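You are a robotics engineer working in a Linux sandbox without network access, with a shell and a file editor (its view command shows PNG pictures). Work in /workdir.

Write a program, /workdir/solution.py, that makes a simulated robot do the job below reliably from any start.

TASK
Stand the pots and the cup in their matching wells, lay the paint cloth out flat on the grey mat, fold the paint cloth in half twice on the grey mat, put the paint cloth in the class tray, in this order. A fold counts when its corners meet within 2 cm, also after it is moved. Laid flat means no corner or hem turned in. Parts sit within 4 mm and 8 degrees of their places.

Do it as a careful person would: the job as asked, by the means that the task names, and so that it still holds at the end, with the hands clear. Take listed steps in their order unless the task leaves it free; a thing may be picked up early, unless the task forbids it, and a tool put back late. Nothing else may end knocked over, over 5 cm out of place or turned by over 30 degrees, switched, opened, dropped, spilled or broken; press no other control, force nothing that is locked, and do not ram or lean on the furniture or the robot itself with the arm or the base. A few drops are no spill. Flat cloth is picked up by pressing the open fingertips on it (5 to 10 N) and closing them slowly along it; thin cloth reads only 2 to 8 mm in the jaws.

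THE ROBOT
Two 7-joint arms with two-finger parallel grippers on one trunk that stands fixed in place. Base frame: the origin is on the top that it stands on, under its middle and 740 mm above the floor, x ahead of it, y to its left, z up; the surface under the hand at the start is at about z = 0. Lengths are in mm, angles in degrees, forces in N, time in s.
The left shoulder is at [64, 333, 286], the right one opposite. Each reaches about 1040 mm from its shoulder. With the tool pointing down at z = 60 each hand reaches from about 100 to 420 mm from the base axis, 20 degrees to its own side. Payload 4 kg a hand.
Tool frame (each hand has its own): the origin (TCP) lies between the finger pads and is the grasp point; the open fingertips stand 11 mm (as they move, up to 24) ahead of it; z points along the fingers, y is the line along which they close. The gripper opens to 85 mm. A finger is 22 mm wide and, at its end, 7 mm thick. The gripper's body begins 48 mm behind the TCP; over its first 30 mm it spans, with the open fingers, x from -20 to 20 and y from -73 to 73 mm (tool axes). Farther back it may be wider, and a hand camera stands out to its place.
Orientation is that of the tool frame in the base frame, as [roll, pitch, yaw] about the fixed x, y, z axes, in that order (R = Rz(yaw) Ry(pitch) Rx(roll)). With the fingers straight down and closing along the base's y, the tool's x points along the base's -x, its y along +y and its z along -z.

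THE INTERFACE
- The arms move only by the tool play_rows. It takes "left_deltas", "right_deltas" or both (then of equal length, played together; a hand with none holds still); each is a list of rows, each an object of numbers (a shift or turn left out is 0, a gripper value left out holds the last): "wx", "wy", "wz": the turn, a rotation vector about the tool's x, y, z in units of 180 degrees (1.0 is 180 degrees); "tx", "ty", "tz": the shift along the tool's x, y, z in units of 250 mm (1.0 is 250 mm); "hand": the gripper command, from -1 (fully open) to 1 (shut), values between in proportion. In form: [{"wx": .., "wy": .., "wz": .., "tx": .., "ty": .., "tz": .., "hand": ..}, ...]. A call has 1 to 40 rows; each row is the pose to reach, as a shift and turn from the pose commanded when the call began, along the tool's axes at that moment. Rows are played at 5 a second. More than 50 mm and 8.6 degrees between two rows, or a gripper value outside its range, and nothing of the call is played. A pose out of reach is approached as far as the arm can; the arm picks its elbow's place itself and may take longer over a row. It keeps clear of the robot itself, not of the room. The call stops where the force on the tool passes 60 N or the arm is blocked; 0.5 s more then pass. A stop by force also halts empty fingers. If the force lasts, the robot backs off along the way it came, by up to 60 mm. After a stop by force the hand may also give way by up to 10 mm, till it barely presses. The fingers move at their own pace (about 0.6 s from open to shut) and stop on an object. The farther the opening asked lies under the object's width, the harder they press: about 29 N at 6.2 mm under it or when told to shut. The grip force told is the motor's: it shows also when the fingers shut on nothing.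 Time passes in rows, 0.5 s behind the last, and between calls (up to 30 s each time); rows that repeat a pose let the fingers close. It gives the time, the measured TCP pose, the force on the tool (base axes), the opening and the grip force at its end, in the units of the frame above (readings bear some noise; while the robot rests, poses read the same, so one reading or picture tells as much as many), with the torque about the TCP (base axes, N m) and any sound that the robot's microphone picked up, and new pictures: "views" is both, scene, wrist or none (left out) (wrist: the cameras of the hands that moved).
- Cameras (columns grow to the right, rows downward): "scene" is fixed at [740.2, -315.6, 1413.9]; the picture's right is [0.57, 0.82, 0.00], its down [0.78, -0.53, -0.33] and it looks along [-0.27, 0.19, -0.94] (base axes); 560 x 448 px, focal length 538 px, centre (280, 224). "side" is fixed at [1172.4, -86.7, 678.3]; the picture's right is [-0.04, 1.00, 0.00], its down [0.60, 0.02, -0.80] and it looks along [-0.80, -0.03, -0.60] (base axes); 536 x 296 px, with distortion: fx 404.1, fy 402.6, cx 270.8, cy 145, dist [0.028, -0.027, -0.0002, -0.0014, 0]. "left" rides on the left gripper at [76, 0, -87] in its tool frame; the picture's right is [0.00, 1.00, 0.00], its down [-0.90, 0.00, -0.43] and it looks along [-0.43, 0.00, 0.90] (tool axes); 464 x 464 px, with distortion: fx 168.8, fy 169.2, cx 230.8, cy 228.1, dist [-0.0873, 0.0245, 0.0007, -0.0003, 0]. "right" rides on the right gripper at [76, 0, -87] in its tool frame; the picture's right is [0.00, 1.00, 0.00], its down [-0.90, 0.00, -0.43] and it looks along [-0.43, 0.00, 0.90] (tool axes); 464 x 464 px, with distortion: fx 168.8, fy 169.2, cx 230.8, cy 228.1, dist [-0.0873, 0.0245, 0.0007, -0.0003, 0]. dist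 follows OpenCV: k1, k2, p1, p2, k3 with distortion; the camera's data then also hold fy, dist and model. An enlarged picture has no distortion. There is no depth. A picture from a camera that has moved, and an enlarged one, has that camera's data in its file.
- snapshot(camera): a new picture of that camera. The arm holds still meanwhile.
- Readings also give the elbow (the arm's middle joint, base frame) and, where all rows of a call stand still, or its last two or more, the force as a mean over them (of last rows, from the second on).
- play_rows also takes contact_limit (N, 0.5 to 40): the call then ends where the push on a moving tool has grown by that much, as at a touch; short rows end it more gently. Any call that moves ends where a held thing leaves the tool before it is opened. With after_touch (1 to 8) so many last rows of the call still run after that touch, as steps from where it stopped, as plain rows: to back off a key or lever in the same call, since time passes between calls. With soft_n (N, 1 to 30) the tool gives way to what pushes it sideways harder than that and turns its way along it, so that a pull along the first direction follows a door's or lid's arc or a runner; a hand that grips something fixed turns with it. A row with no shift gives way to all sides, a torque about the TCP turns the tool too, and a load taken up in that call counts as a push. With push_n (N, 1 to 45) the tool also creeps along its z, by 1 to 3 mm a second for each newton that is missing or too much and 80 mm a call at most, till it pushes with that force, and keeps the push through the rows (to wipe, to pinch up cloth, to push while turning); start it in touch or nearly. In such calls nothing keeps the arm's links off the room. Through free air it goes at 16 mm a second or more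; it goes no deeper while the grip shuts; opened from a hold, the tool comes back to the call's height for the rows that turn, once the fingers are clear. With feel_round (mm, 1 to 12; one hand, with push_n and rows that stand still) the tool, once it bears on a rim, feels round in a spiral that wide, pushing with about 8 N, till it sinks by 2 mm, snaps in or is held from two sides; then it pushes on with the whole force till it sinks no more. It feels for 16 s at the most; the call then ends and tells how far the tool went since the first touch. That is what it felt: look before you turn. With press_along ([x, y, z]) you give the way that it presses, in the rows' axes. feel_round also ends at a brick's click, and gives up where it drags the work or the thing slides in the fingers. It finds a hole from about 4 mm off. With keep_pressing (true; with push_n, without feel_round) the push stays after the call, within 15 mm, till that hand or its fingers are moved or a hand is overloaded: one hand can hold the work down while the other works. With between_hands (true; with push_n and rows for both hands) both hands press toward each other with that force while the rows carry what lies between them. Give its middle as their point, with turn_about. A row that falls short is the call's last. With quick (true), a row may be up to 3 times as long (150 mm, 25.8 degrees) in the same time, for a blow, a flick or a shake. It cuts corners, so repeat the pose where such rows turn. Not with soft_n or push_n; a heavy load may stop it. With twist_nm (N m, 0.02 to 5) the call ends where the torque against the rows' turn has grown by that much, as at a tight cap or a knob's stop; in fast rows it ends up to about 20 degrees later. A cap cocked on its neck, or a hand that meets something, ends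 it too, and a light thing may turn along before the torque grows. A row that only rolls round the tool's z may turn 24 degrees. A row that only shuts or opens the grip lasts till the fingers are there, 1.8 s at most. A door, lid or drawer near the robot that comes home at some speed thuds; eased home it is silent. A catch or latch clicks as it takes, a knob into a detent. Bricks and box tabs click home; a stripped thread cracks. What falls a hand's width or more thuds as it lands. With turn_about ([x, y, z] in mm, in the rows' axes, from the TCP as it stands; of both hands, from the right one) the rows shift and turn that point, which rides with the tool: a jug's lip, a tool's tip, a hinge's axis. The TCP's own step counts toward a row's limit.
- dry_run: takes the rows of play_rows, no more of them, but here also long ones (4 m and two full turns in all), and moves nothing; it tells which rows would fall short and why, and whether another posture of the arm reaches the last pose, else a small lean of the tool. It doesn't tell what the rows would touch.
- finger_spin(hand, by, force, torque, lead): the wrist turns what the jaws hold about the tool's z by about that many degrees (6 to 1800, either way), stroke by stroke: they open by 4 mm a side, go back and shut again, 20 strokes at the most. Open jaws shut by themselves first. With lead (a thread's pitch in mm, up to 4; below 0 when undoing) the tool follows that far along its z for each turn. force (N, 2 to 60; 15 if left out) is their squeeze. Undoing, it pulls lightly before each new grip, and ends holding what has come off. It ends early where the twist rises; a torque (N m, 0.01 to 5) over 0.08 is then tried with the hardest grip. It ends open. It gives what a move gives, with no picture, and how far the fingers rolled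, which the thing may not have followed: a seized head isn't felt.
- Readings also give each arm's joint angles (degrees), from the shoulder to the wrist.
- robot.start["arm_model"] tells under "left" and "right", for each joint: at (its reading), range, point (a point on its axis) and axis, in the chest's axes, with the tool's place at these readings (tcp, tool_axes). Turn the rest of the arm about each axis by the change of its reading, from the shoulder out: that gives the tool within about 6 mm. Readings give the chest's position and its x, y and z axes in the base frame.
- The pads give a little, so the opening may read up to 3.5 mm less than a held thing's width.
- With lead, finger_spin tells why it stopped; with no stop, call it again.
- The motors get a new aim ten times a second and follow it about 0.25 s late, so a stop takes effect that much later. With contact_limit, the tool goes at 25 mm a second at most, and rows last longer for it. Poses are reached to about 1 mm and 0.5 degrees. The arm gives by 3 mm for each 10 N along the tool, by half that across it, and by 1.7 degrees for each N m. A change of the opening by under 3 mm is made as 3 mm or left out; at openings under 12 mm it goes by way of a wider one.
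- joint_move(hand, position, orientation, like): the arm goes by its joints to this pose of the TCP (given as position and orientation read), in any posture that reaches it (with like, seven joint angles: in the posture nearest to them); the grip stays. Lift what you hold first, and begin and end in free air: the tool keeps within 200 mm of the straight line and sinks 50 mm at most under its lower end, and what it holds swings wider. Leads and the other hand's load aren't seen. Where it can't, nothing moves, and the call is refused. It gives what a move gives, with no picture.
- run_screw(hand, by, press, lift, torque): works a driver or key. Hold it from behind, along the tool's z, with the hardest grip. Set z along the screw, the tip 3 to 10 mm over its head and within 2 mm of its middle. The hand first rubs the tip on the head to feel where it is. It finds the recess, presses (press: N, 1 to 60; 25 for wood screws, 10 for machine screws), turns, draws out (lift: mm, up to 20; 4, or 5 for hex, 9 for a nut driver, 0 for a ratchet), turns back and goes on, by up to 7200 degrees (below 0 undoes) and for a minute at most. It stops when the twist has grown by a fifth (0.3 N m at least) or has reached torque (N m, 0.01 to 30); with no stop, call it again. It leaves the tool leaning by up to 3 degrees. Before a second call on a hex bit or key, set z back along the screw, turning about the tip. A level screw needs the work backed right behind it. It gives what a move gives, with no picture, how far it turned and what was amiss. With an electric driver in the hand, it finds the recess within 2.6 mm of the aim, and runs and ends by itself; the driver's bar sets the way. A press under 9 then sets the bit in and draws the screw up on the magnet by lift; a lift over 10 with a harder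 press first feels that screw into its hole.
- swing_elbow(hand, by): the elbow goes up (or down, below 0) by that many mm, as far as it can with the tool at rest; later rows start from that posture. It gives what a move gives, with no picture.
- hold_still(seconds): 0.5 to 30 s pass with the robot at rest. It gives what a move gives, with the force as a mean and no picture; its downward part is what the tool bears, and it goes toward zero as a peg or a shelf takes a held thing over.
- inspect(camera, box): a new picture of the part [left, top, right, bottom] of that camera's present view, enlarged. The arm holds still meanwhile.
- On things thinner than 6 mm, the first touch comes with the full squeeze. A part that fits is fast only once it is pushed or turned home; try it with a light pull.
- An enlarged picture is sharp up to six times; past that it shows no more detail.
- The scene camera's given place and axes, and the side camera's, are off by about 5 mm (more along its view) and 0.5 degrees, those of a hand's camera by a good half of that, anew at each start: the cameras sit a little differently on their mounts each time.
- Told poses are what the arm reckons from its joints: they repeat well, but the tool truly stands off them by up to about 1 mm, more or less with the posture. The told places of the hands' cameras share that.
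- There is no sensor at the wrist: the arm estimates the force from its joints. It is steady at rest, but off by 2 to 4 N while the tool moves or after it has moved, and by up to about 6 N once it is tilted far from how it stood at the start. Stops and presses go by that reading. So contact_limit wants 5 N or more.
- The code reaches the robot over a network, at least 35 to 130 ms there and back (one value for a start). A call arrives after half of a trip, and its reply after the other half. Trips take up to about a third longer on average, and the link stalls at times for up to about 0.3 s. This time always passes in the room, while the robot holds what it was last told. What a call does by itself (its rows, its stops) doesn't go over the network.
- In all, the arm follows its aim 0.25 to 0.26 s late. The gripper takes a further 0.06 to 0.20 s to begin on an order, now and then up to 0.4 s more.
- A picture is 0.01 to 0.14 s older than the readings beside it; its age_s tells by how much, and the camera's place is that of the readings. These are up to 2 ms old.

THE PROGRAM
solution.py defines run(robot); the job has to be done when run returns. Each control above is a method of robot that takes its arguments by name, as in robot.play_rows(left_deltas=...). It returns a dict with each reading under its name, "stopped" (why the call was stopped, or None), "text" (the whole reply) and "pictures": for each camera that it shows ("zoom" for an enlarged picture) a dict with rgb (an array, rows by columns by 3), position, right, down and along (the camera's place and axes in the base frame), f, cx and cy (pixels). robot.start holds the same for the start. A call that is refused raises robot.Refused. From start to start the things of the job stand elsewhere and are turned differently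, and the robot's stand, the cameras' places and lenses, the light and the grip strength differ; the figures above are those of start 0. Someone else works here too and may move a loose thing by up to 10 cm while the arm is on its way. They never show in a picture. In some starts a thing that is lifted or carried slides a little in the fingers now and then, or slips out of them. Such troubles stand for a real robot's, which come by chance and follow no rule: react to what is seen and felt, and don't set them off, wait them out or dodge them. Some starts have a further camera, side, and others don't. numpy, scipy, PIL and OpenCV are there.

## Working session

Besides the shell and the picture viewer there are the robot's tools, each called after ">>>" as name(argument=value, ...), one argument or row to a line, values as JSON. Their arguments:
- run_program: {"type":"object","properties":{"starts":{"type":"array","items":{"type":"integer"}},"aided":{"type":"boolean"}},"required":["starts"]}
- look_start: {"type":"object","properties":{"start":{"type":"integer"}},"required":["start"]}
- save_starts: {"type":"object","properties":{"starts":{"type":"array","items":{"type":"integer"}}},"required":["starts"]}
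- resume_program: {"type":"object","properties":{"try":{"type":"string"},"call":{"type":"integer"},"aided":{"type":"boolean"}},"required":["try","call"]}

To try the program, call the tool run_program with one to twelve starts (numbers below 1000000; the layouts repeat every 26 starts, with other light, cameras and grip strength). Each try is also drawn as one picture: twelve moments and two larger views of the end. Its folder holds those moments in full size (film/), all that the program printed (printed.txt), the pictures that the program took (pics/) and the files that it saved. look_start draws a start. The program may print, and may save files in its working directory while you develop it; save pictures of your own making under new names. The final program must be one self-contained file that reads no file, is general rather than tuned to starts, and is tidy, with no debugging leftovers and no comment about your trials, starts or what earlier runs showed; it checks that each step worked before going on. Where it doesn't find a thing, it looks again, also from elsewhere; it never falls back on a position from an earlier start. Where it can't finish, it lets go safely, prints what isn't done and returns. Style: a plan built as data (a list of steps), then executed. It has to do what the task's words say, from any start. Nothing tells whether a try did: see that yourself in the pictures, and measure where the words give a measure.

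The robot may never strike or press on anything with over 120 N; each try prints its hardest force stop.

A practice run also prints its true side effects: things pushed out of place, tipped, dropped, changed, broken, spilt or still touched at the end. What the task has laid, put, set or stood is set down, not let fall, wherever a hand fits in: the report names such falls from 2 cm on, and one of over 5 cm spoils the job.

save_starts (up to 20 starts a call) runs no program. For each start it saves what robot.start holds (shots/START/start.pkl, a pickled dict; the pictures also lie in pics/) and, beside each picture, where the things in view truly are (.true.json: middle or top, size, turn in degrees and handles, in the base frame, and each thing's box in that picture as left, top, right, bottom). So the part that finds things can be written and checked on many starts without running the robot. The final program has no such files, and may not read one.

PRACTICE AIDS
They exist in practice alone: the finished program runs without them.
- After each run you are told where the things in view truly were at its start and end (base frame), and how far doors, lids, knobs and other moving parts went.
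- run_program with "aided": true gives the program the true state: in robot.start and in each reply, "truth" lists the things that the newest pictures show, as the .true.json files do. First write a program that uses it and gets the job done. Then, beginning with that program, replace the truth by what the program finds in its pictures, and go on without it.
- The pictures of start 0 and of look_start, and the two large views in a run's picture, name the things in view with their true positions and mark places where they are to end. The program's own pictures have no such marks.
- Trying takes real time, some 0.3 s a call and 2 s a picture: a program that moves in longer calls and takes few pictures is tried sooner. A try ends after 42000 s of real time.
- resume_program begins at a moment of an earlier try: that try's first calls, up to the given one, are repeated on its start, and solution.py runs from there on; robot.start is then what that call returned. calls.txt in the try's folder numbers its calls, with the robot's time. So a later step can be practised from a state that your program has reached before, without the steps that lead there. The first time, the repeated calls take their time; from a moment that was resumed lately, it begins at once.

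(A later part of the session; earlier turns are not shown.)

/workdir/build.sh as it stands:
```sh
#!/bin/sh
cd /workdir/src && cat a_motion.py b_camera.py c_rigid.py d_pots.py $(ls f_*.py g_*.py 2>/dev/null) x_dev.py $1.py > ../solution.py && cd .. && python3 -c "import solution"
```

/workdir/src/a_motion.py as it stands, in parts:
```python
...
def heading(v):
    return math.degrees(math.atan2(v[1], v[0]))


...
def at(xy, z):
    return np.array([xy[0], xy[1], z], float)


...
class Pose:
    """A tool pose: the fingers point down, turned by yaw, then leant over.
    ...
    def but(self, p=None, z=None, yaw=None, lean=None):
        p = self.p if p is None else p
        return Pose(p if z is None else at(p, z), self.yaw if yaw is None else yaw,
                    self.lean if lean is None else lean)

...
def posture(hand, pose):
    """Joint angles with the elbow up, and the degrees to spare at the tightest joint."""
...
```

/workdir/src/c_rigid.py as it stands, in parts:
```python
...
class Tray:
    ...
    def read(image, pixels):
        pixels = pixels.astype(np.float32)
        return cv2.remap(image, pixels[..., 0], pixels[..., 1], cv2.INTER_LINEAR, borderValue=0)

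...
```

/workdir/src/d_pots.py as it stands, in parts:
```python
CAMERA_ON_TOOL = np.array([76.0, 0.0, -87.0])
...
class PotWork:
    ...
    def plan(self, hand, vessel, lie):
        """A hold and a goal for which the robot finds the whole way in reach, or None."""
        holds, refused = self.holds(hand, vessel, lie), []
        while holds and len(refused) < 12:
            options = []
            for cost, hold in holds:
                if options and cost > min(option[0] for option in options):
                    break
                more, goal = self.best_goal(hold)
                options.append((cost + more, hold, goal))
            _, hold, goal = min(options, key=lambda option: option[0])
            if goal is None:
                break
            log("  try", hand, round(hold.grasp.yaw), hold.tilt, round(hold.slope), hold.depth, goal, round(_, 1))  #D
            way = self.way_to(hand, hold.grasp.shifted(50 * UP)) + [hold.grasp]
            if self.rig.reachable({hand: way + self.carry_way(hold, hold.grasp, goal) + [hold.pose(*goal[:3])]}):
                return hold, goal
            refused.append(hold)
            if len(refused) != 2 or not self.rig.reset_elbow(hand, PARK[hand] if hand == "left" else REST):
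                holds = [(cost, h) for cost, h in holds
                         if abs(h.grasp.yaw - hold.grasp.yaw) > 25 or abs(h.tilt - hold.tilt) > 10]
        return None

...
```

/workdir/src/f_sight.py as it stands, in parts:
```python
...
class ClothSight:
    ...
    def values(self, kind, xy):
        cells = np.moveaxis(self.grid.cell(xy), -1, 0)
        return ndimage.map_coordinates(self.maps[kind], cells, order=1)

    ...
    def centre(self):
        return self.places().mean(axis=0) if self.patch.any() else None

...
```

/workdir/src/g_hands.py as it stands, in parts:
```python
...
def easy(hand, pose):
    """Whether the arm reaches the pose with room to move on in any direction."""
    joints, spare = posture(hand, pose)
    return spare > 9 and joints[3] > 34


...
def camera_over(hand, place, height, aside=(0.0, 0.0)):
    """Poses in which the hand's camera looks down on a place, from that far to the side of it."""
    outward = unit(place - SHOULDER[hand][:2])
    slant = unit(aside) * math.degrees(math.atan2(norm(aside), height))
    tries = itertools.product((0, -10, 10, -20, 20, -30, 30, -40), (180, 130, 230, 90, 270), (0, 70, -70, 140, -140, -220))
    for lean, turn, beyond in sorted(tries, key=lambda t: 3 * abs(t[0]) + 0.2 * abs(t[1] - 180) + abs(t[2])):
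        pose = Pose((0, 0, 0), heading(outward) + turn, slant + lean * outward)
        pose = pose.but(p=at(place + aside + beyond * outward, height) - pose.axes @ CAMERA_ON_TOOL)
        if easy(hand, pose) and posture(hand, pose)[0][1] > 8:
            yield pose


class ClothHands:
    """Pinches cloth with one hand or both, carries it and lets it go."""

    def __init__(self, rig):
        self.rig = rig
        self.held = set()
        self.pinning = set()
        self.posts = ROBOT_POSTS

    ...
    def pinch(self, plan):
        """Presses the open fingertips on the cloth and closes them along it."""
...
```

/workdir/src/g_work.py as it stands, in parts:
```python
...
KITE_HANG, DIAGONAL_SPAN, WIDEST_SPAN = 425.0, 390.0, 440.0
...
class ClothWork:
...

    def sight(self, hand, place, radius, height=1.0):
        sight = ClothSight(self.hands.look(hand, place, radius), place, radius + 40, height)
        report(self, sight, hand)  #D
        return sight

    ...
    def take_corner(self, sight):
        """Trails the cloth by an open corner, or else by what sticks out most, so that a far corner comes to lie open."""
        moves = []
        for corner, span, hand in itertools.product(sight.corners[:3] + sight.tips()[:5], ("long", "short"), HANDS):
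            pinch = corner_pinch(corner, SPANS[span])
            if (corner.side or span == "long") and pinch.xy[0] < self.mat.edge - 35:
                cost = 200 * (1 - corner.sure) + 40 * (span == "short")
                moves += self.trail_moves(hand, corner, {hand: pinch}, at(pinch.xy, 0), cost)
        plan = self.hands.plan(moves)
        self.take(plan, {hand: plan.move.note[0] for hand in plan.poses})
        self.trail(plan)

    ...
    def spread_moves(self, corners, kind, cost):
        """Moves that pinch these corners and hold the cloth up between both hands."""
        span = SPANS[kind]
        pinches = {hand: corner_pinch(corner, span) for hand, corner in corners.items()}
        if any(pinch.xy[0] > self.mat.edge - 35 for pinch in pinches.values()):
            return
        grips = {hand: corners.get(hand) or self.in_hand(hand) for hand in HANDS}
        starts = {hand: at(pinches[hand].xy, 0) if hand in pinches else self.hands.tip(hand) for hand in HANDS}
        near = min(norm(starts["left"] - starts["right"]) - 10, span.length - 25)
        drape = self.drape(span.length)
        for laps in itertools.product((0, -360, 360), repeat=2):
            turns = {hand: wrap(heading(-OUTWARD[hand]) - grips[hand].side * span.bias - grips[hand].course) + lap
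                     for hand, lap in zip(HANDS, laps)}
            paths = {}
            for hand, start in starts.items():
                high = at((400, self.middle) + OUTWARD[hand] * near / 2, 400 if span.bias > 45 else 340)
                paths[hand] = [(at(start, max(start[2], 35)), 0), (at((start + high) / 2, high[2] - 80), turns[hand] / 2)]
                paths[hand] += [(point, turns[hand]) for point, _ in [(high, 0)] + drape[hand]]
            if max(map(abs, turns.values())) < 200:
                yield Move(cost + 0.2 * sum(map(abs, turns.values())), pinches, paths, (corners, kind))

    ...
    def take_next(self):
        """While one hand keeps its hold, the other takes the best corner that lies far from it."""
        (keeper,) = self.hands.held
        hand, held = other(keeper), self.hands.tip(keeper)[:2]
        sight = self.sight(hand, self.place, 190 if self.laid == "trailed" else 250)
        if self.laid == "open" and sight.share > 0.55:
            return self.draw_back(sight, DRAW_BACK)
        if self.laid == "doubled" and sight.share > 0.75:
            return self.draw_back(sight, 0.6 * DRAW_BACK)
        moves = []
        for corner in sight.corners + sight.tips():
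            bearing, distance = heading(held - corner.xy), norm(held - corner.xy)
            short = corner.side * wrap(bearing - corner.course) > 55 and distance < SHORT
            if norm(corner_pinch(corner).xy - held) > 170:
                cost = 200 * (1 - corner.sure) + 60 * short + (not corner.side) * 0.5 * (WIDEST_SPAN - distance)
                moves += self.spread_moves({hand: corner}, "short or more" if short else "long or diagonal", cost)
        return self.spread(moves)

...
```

View /workdir/v/a.png

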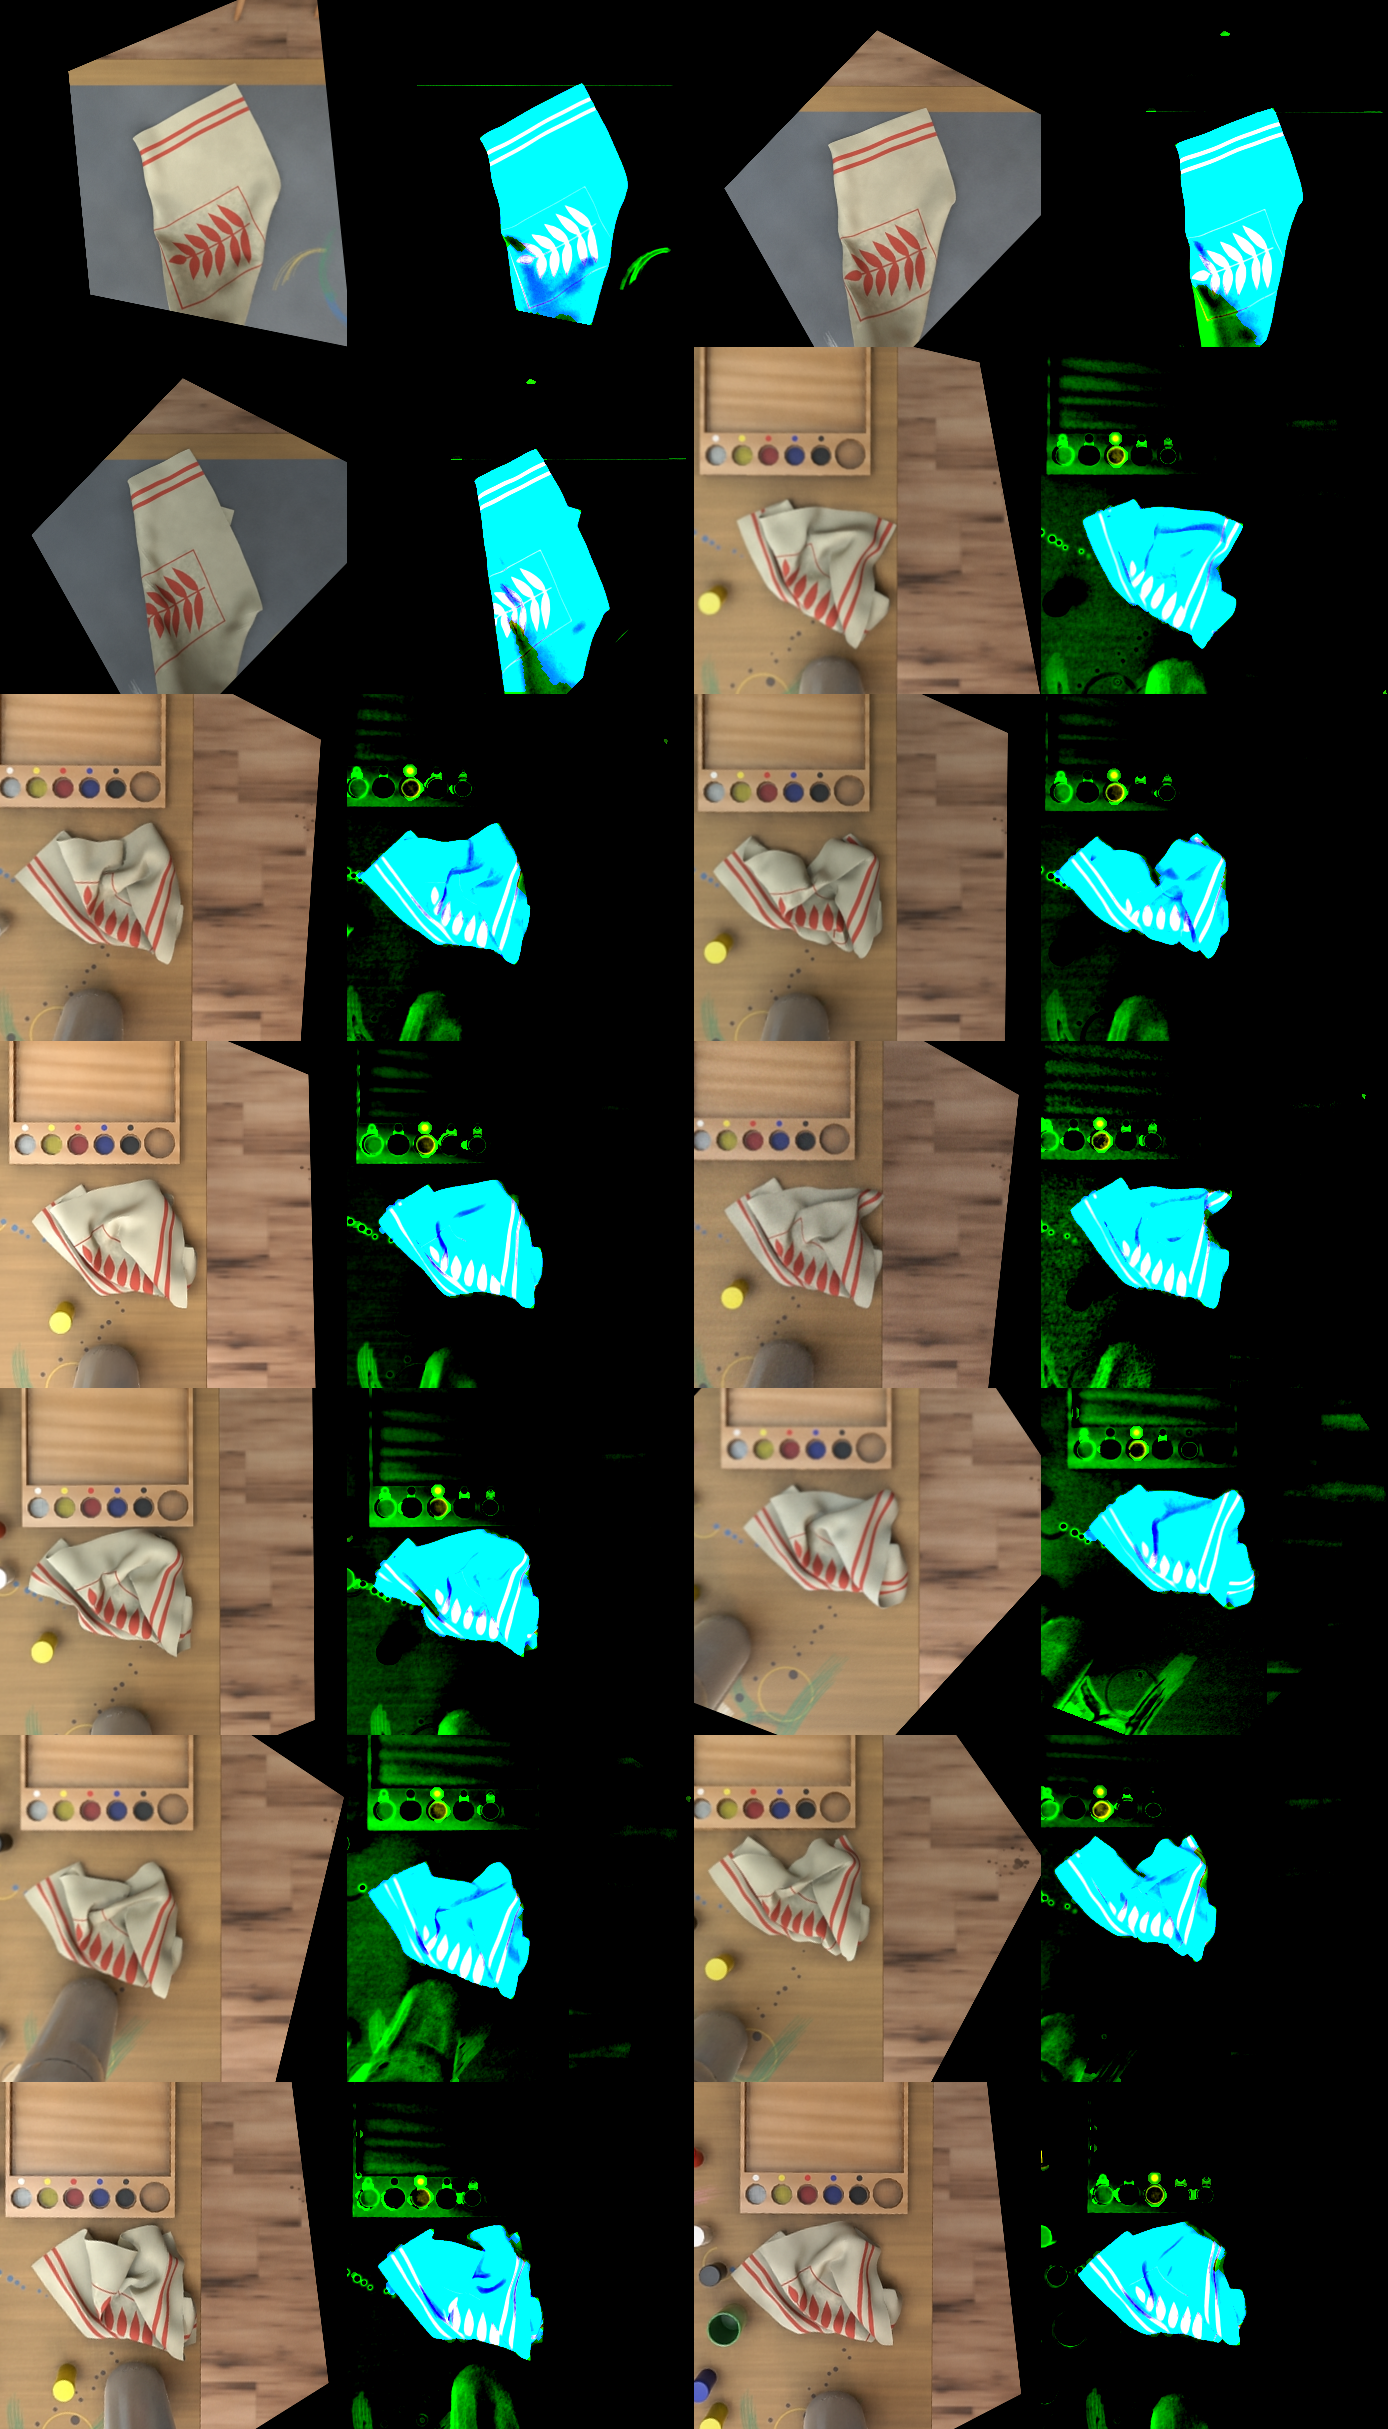

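```bash
cd /workdir && python3 - <<'E'
p='src/g_hands.py'; s=open(p).read()
old=s[s.index('    tries = itertools.product((0, -10, 10, -20, 20, -30, 30'):s.index('class ClothHands')]
s=s.replace(old,'''    options = []
    for lean, turn, beyond in itertools.product(range(-40, 31, 10), (180, 130, 230, 90, 270), range(-210, 141, 70)):
        pose = Pose((0, 0, 0), heading(outward) + turn, slant + lean * outward)
        pose = pose.but(p=at(place + aside + beyond * outward, height) - pose.axes @ CAMERA_ON_TOOL)
        if easy(hand, pose):
            upright = max(10 - posture(hand, pose)[0][1], 0)
            options.append((3 * abs(lean) + 0.2 * abs(turn - 180) + abs(beyond) + 20 * upright, pose))
    return [pose for _, pose in sorted(options, key=lambda option: option[0])]


''')
open(p,'w').write(s)
p='src/g_work.py'; s=open(p).read()
s=s.replace("60 * short + (not corner.side) * 0.5 * (WIDEST_SPAN - distance)","40 * short + 0.6 * (WIDEST_SPAN - distance)")
s=s.replace("if (corner.side or span == \"long\") and pinch.xy[0] < self.mat.edge - 35:","if (corner.side or span == \"long\") and self.on_table(pinch.xy):")
s=s.replace("if any(pinch.xy[0] > self.mat.edge - 35 for pinch in pinches.values()):","if not all(self.on_table(pinch.xy) for pinch in pinches.values()):")
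s=s.replace('''    def sight(self, hand, place''','''    def on_table(self, xy):
        """Whether both fingers of a pinch at this place find the table under them."""
        return xy[0] < self.mat.edge - 35 and xy[1] > self.pots.tray.centre[1] - 90

    def sight(self, hand, place''')
open(p,'w').write(s)
E
./build.sh e15;  (python3 t10.py 0 10 2 > /tmp/a1.txt 2>&1 & python3 t10.py 19 25 24 > /tmp/a2.txt 2>&1; wait); cat /tmp/a1.txt /tmp/a2.txt | awk '/^=====/{printf "\n%s %s %s %s: ",$2,$3,$4,$5} /^  plan/{printf "%s ",$3} !/^(=====|  plan|FLAT|[0-9]+$)/{print substr($0,1,160)}' | head -30
```

```text
0 [410. 120.] : 28 100 74 12 45 96 91 
10 [360. 220.] : 25 146 79 13 45 110 81 
2 [410. 220.] :    !! out of reach right [ 432. -330.  318.] 360 [-0.  0.] -5 [ -0.   9.   0.  95.   0.  76. 180.]
22 124 85 20 46 111 82 
19 [360. 170.] : 30 135 69 91 9 98 82 
25 [360. 120.] : 26 95 69 84 8 103 90 
24 [360. 170.] :    !! out of reach right [ 378. -390.  320.] 360 [-0.  0.] -16 [-11.   3.   0. 102.  -0.  76. 191.]
   !! out of reach right [ 380. -392.  320.] 353 [-0.  0.] -9 [-11.   3.   0. 101.  -0.  76. 184.]
   !! out of reach right [ 383. -394.  320.] 346 [-0.  0.] -2 [-11.   3.   0. 101.  -0.  76. 177.]
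25 135 69 7 44 98 82 
```

>>> run_program(
  starts=[5,2,25,22],
  aided=true,
)

```text
start 5: the program ran to its end; ended at 288 s after 111 calls; force stops 0; side effects: none; picture: runs/027_start5/film.png
truly, at the start (base frame, mm): white class paint pot middle [204.0, -192.0, 22.0], turned 88.0 degrees; yellow class paint pot middle [373.0, -123.0, 22.0], turned 57.0 degrees; red class paint pot middle [487.0, -133.0, 22.0], turned -114.0 degrees; blue class paint pot middle [69.0, -111.0, 22.0], turned 149.0 degrees; black class paint pot middle [287.0, -138.0, 22.0], turned -106.0 degrees; green rinsing cup middle [651.0, -127.0, 30.0], turned -101.0 degrees; paint cloth middle [243.0, -375.0, 22.0], its own corners [[257.0, -385.0, 1.0], [166.0, -437.0, 1.0], [328.0, -409.0, 1.0], [273.0, -213.0, 2.0]], 29% lying open; grey mat top [410.0, 170.0, 0.0], turned -90.0 degrees; class tray top [522.0, -312.0, 6.0], turned -90.0 degrees; class tray middle [495.0, -312.0, 10.0], turned -90.0 degrees
truly, at the end (base frame, mm): white class paint pot middle [204.0, -192.0, 22.0], turned 88.0 degrees; yellow class paint pot middle [373.0, -123.0, 22.0], turned 57.0 degrees; red class paint pot middle [487.0, -133.0, 22.0], turned -114.0 degrees; blue class paint pot middle [69.0, -111.0, 22.0], turned 149.0 degrees; black class paint pot middle [287.0, -138.0, 22.0], turned -106.0 degrees; green rinsing cup middle [651.0, -127.0, 30.0], turned -101.0 degrees; paint cloth middle [543.0, 113.0, 1.0], its own corners [[657.0, -100.0, 1.0], [697.0, 286.0, 13.0], [429.0, 324.0, 2.0], [382.0, -66.0, 1.0]], 100% lying open; grey mat top [410.0, 170.0, 0.0], turned -90.0 degrees; class tray top [522.0, -312.0, 6.0], turned -90.0 degrees; folded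 teal t-shirt middle [530.0, 547.0, 10.0], turned -91.0 degrees; folded teal t-shirt middle [531.0, 555.0, 31.0], turned -89.0 degrees; class tray middle [495.0, -312.0, 10.0], turned -90.0 degrees; teal t-shirt middle [275.0, 563.0, 31.0], its own corners (two of the hem, then the upper outer ends) [[197.0, 556.0, 1.0], [269.0, 566.0, 1.0], [325.0, 462.0, 1.0], [221.0, 638.0, 1.0]], the middle of its top edge [359.0, 539.0, 5.0], 20% lying open

start 2: the program ran to its end; ended at 262 s after 82 calls; force stops 0; side effects: paint cloth is still touched; picture: runs/027_start2/film.png
truly, at the start (base frame, mm): white class paint pot middle [363.0, -70.0, 22.0], turned -87.0 degrees; yellow class paint pot middle [197.0, -161.0, 22.0], turned -43.0 degrees; red class paint pot middle [608.0, -68.0, 22.0], turned -25.0 degrees; blue class paint pot middle [234.0, -65.0, 22.0], turned -83.0 degrees; black class paint pot middle [296.0, -84.0, 22.0], turned -132.0 degrees; green rinsing cup middle [521.0, -66.0, 30.0], turned -178.0 degrees; paint cloth middle [229.0, -322.0, 22.0], its own corners [[240.0, -328.0, 1.0], [128.0, -376.0, 2.0], [305.0, -412.0, 1.0], [307.0, -189.0, 1.0]], 29% lying open; grey mat top [410.0, 220.0, 0.0], turned -90.0 degrees; class tray top [522.0, -262.0, 6.0], turned -90.0 degrees; class tray middle [495.0, -262.0, 10.0], turned -90.0 degrees
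truly, at the end (base frame, mm): white class paint pot middle [363.0, -70.0, 22.0], turned -87.0 degrees; yellow class paint pot middle [197.0, -161.0, 22.0], turned -43.0 degrees; red class paint pot middle [608.0, -68.0, 22.0], turned -25.0 degrees; blue class paint pot middle [234.0, -65.0, 22.0], turned -83.0 degrees; black class paint pot middle [296.0, -84.0, 22.0], turned -132.0 degrees; green rinsing cup middle [521.0, -66.0, 30.0], turned -178.0 degrees; paint cloth middle [385.0, 196.0, 68.0], its own corners [[277.0, 252.0, 150.0], [487.0, 109.0, 1.0], [574.0, 189.0, 1.0], [271.0, 192.0, 39.0]], 25% lying open; grey mat top [410.0, 220.0, 0.0], turned -90.0 degrees; class tray top [522.0, -262.0, 6.0], turned -90.0 degrees; class tray middle [495.0, -262.0, 10.0], turned -90.0 degrees; teal t-shirt middle [275.0, 613.0, 31.0], its own corners (two of the hem, then the upper outer ends) [[197.0, 606.0, 1.0], [269.0, 616.0, 1.0], [325.0, 512.0, 1.0], [221.0, 688.0, 1.0]], the middle of its top edge [359.0, 589.0, 5.0], 20% lying open

start 25: the program ran to its end; ended at 258 s after 94 calls; force stops 0; side effects: paint cloth is still touched; picture: runs/027_start25/film.png
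truly, at the start (base frame, mm): white class paint pot middle [21.0, -197.0, 22.0], turned 125.0 degrees; yellow class paint pot middle [68.0, -52.0, 22.0], turned 20.0 degrees; red class paint pot middle [557.0, -180.0, 22.0], turned 42.0 degrees; blue class paint pot middle [106.0, -170.0, 22.0], turned 109.0 degrees; black class paint pot middle [307.0, -207.0, 22.0], turned -84.0 degrees; green rinsing cup middle [382.0, -164.0, 30.0], turned 55.0 degrees; paint cloth middle [182.0, -384.0, 24.0], its own corners [[195.0, -380.0, 1.0], [97.0, -451.0, 3.0], [266.0, -420.0, 1.0], [229.0, -237.0, 1.0]], 26% lying open; grey mat top [360.0, 120.0, 0.0], turned -90.0 degrees; class tray top [472.0, -362.0, 6.0], turned -90.0 degrees; class tray middle [445.0, -362.0, 10.0], turned -90.0 degrees
truly, at the end (base frame, mm): white class paint pot middle [21.0, -197.0, 22.0], turned 125.0 degrees; yellow class paint pot middle [68.0, -52.0, 22.0], turned 20.0 degrees; red class paint pot middle [557.0, -180.0, 22.0], turned 42.0 degrees; blue class paint pot middle [106.0, -170.0, 22.0], turned 109.0 degrees; black class paint pot middle [307.0, -207.0, 22.0], turned -84.0 degrees; green rinsing cup middle [382.0, -164.0, 30.0], turned 55.0 degrees; paint cloth middle [631.0, -96.0, -59.0], its own corners [[668.0, -28.0, -230.0], [544.0, -119.0, 55.0], [545.0, -113.0, 40.0], [660.0, -39.0, -243.0]], 12% lying open; grey mat top [360.0, 120.0, 0.0], turned -90.0 degrees; class tray top [472.0, -362.0, 6.0], turned -90.0 degrees; class tray middle [445.0, -362.0, 10.0], turned -90.0 degrees

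start 22: the program ran to its end; ended at 249 s after 90 calls; force stops 0; side effects: none; picture: runs/027_start22/film.png
truly, at the start (base frame, mm): white class paint pot middle [277.0, -277.0, 22.0], turned -157.0 degrees; yellow class paint pot middle [139.0, -286.0, 22.0], turned 29.0 degrees; red class paint pot middle [361.0, -266.0, 22.0], turned -36.0 degrees; blue class paint pot middle [-9.0, -161.0, 22.0], turned -63.0 degrees; black class paint pot middle [589.0, -275.0, 22.0], turned -3.0 degrees; green rinsing cup middle [479.0, -290.0, 30.0], turned -130.0 degrees; paint cloth middle [208.0, -515.0, 21.0], its own corners [[230.0, -519.0, 1.0], [141.0, -590.0, 1.0], [275.0, -579.0, 1.0], [237.0, -365.0, 1.0]], 28% lying open; grey mat top [360.0, 20.0, 0.0], turned -90.0 degrees; class tray top [472.0, -462.0, 6.0], turned -90.0 degrees; class tray middle [445.0, -462.0, 10.0], turned -90.0 degrees
truly, at the end (base frame, mm): white class paint pot middle [277.0, -277.0, 22.0], turned -157.0 degrees; yellow class paint pot middle [139.0, -286.0, 22.0], turned 29.0 degrees; red class paint pot middle [361.0, -266.0, 22.0], turned -36.0 degrees; blue class paint pot middle [-9.0, -161.0, 22.0], turned -63.0 degrees; black class paint pot middle [589.0, -275.0, 22.0], turned -3.0 degrees; green rinsing cup middle [479.0, -290.0, 30.0], turned -130.0 degrees; paint cloth middle [375.0, -15.0, 13.0], its own corners [[452.0, 10.0, 1.0], [287.0, 5.0, 1.0], [325.0, 27.0, 1.0], [493.0, -59.0, 2.0]], 26% lying open; grey mat top [360.0, 20.0, 0.0], turned -90.0 degrees; class tray top [472.0, -462.0, 6.0], turned -90.0 degrees; class tray middle [445.0, -462.0, 10.0], turned -90.0 degrees; teal t-shirt middle [224.0, 413.0, 31.0],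 its own corners (two of the hem, then the upper outer ends) [[147.0, 406.0, 1.0], [219.0, 416.0, 1.0], [275.0, 312.0, 1.0], [170.0, 488.0, 1.0]], the middle of its top edge [309.0, 389.0, 5.0], 20% lying open; folded teal t-shirt middle [480.0, 397.0, 10.0], turned -91.0 degrees; folded teal t-shirt middle [481.0, 405.0, 31.0], turned -89.0 degrees
```

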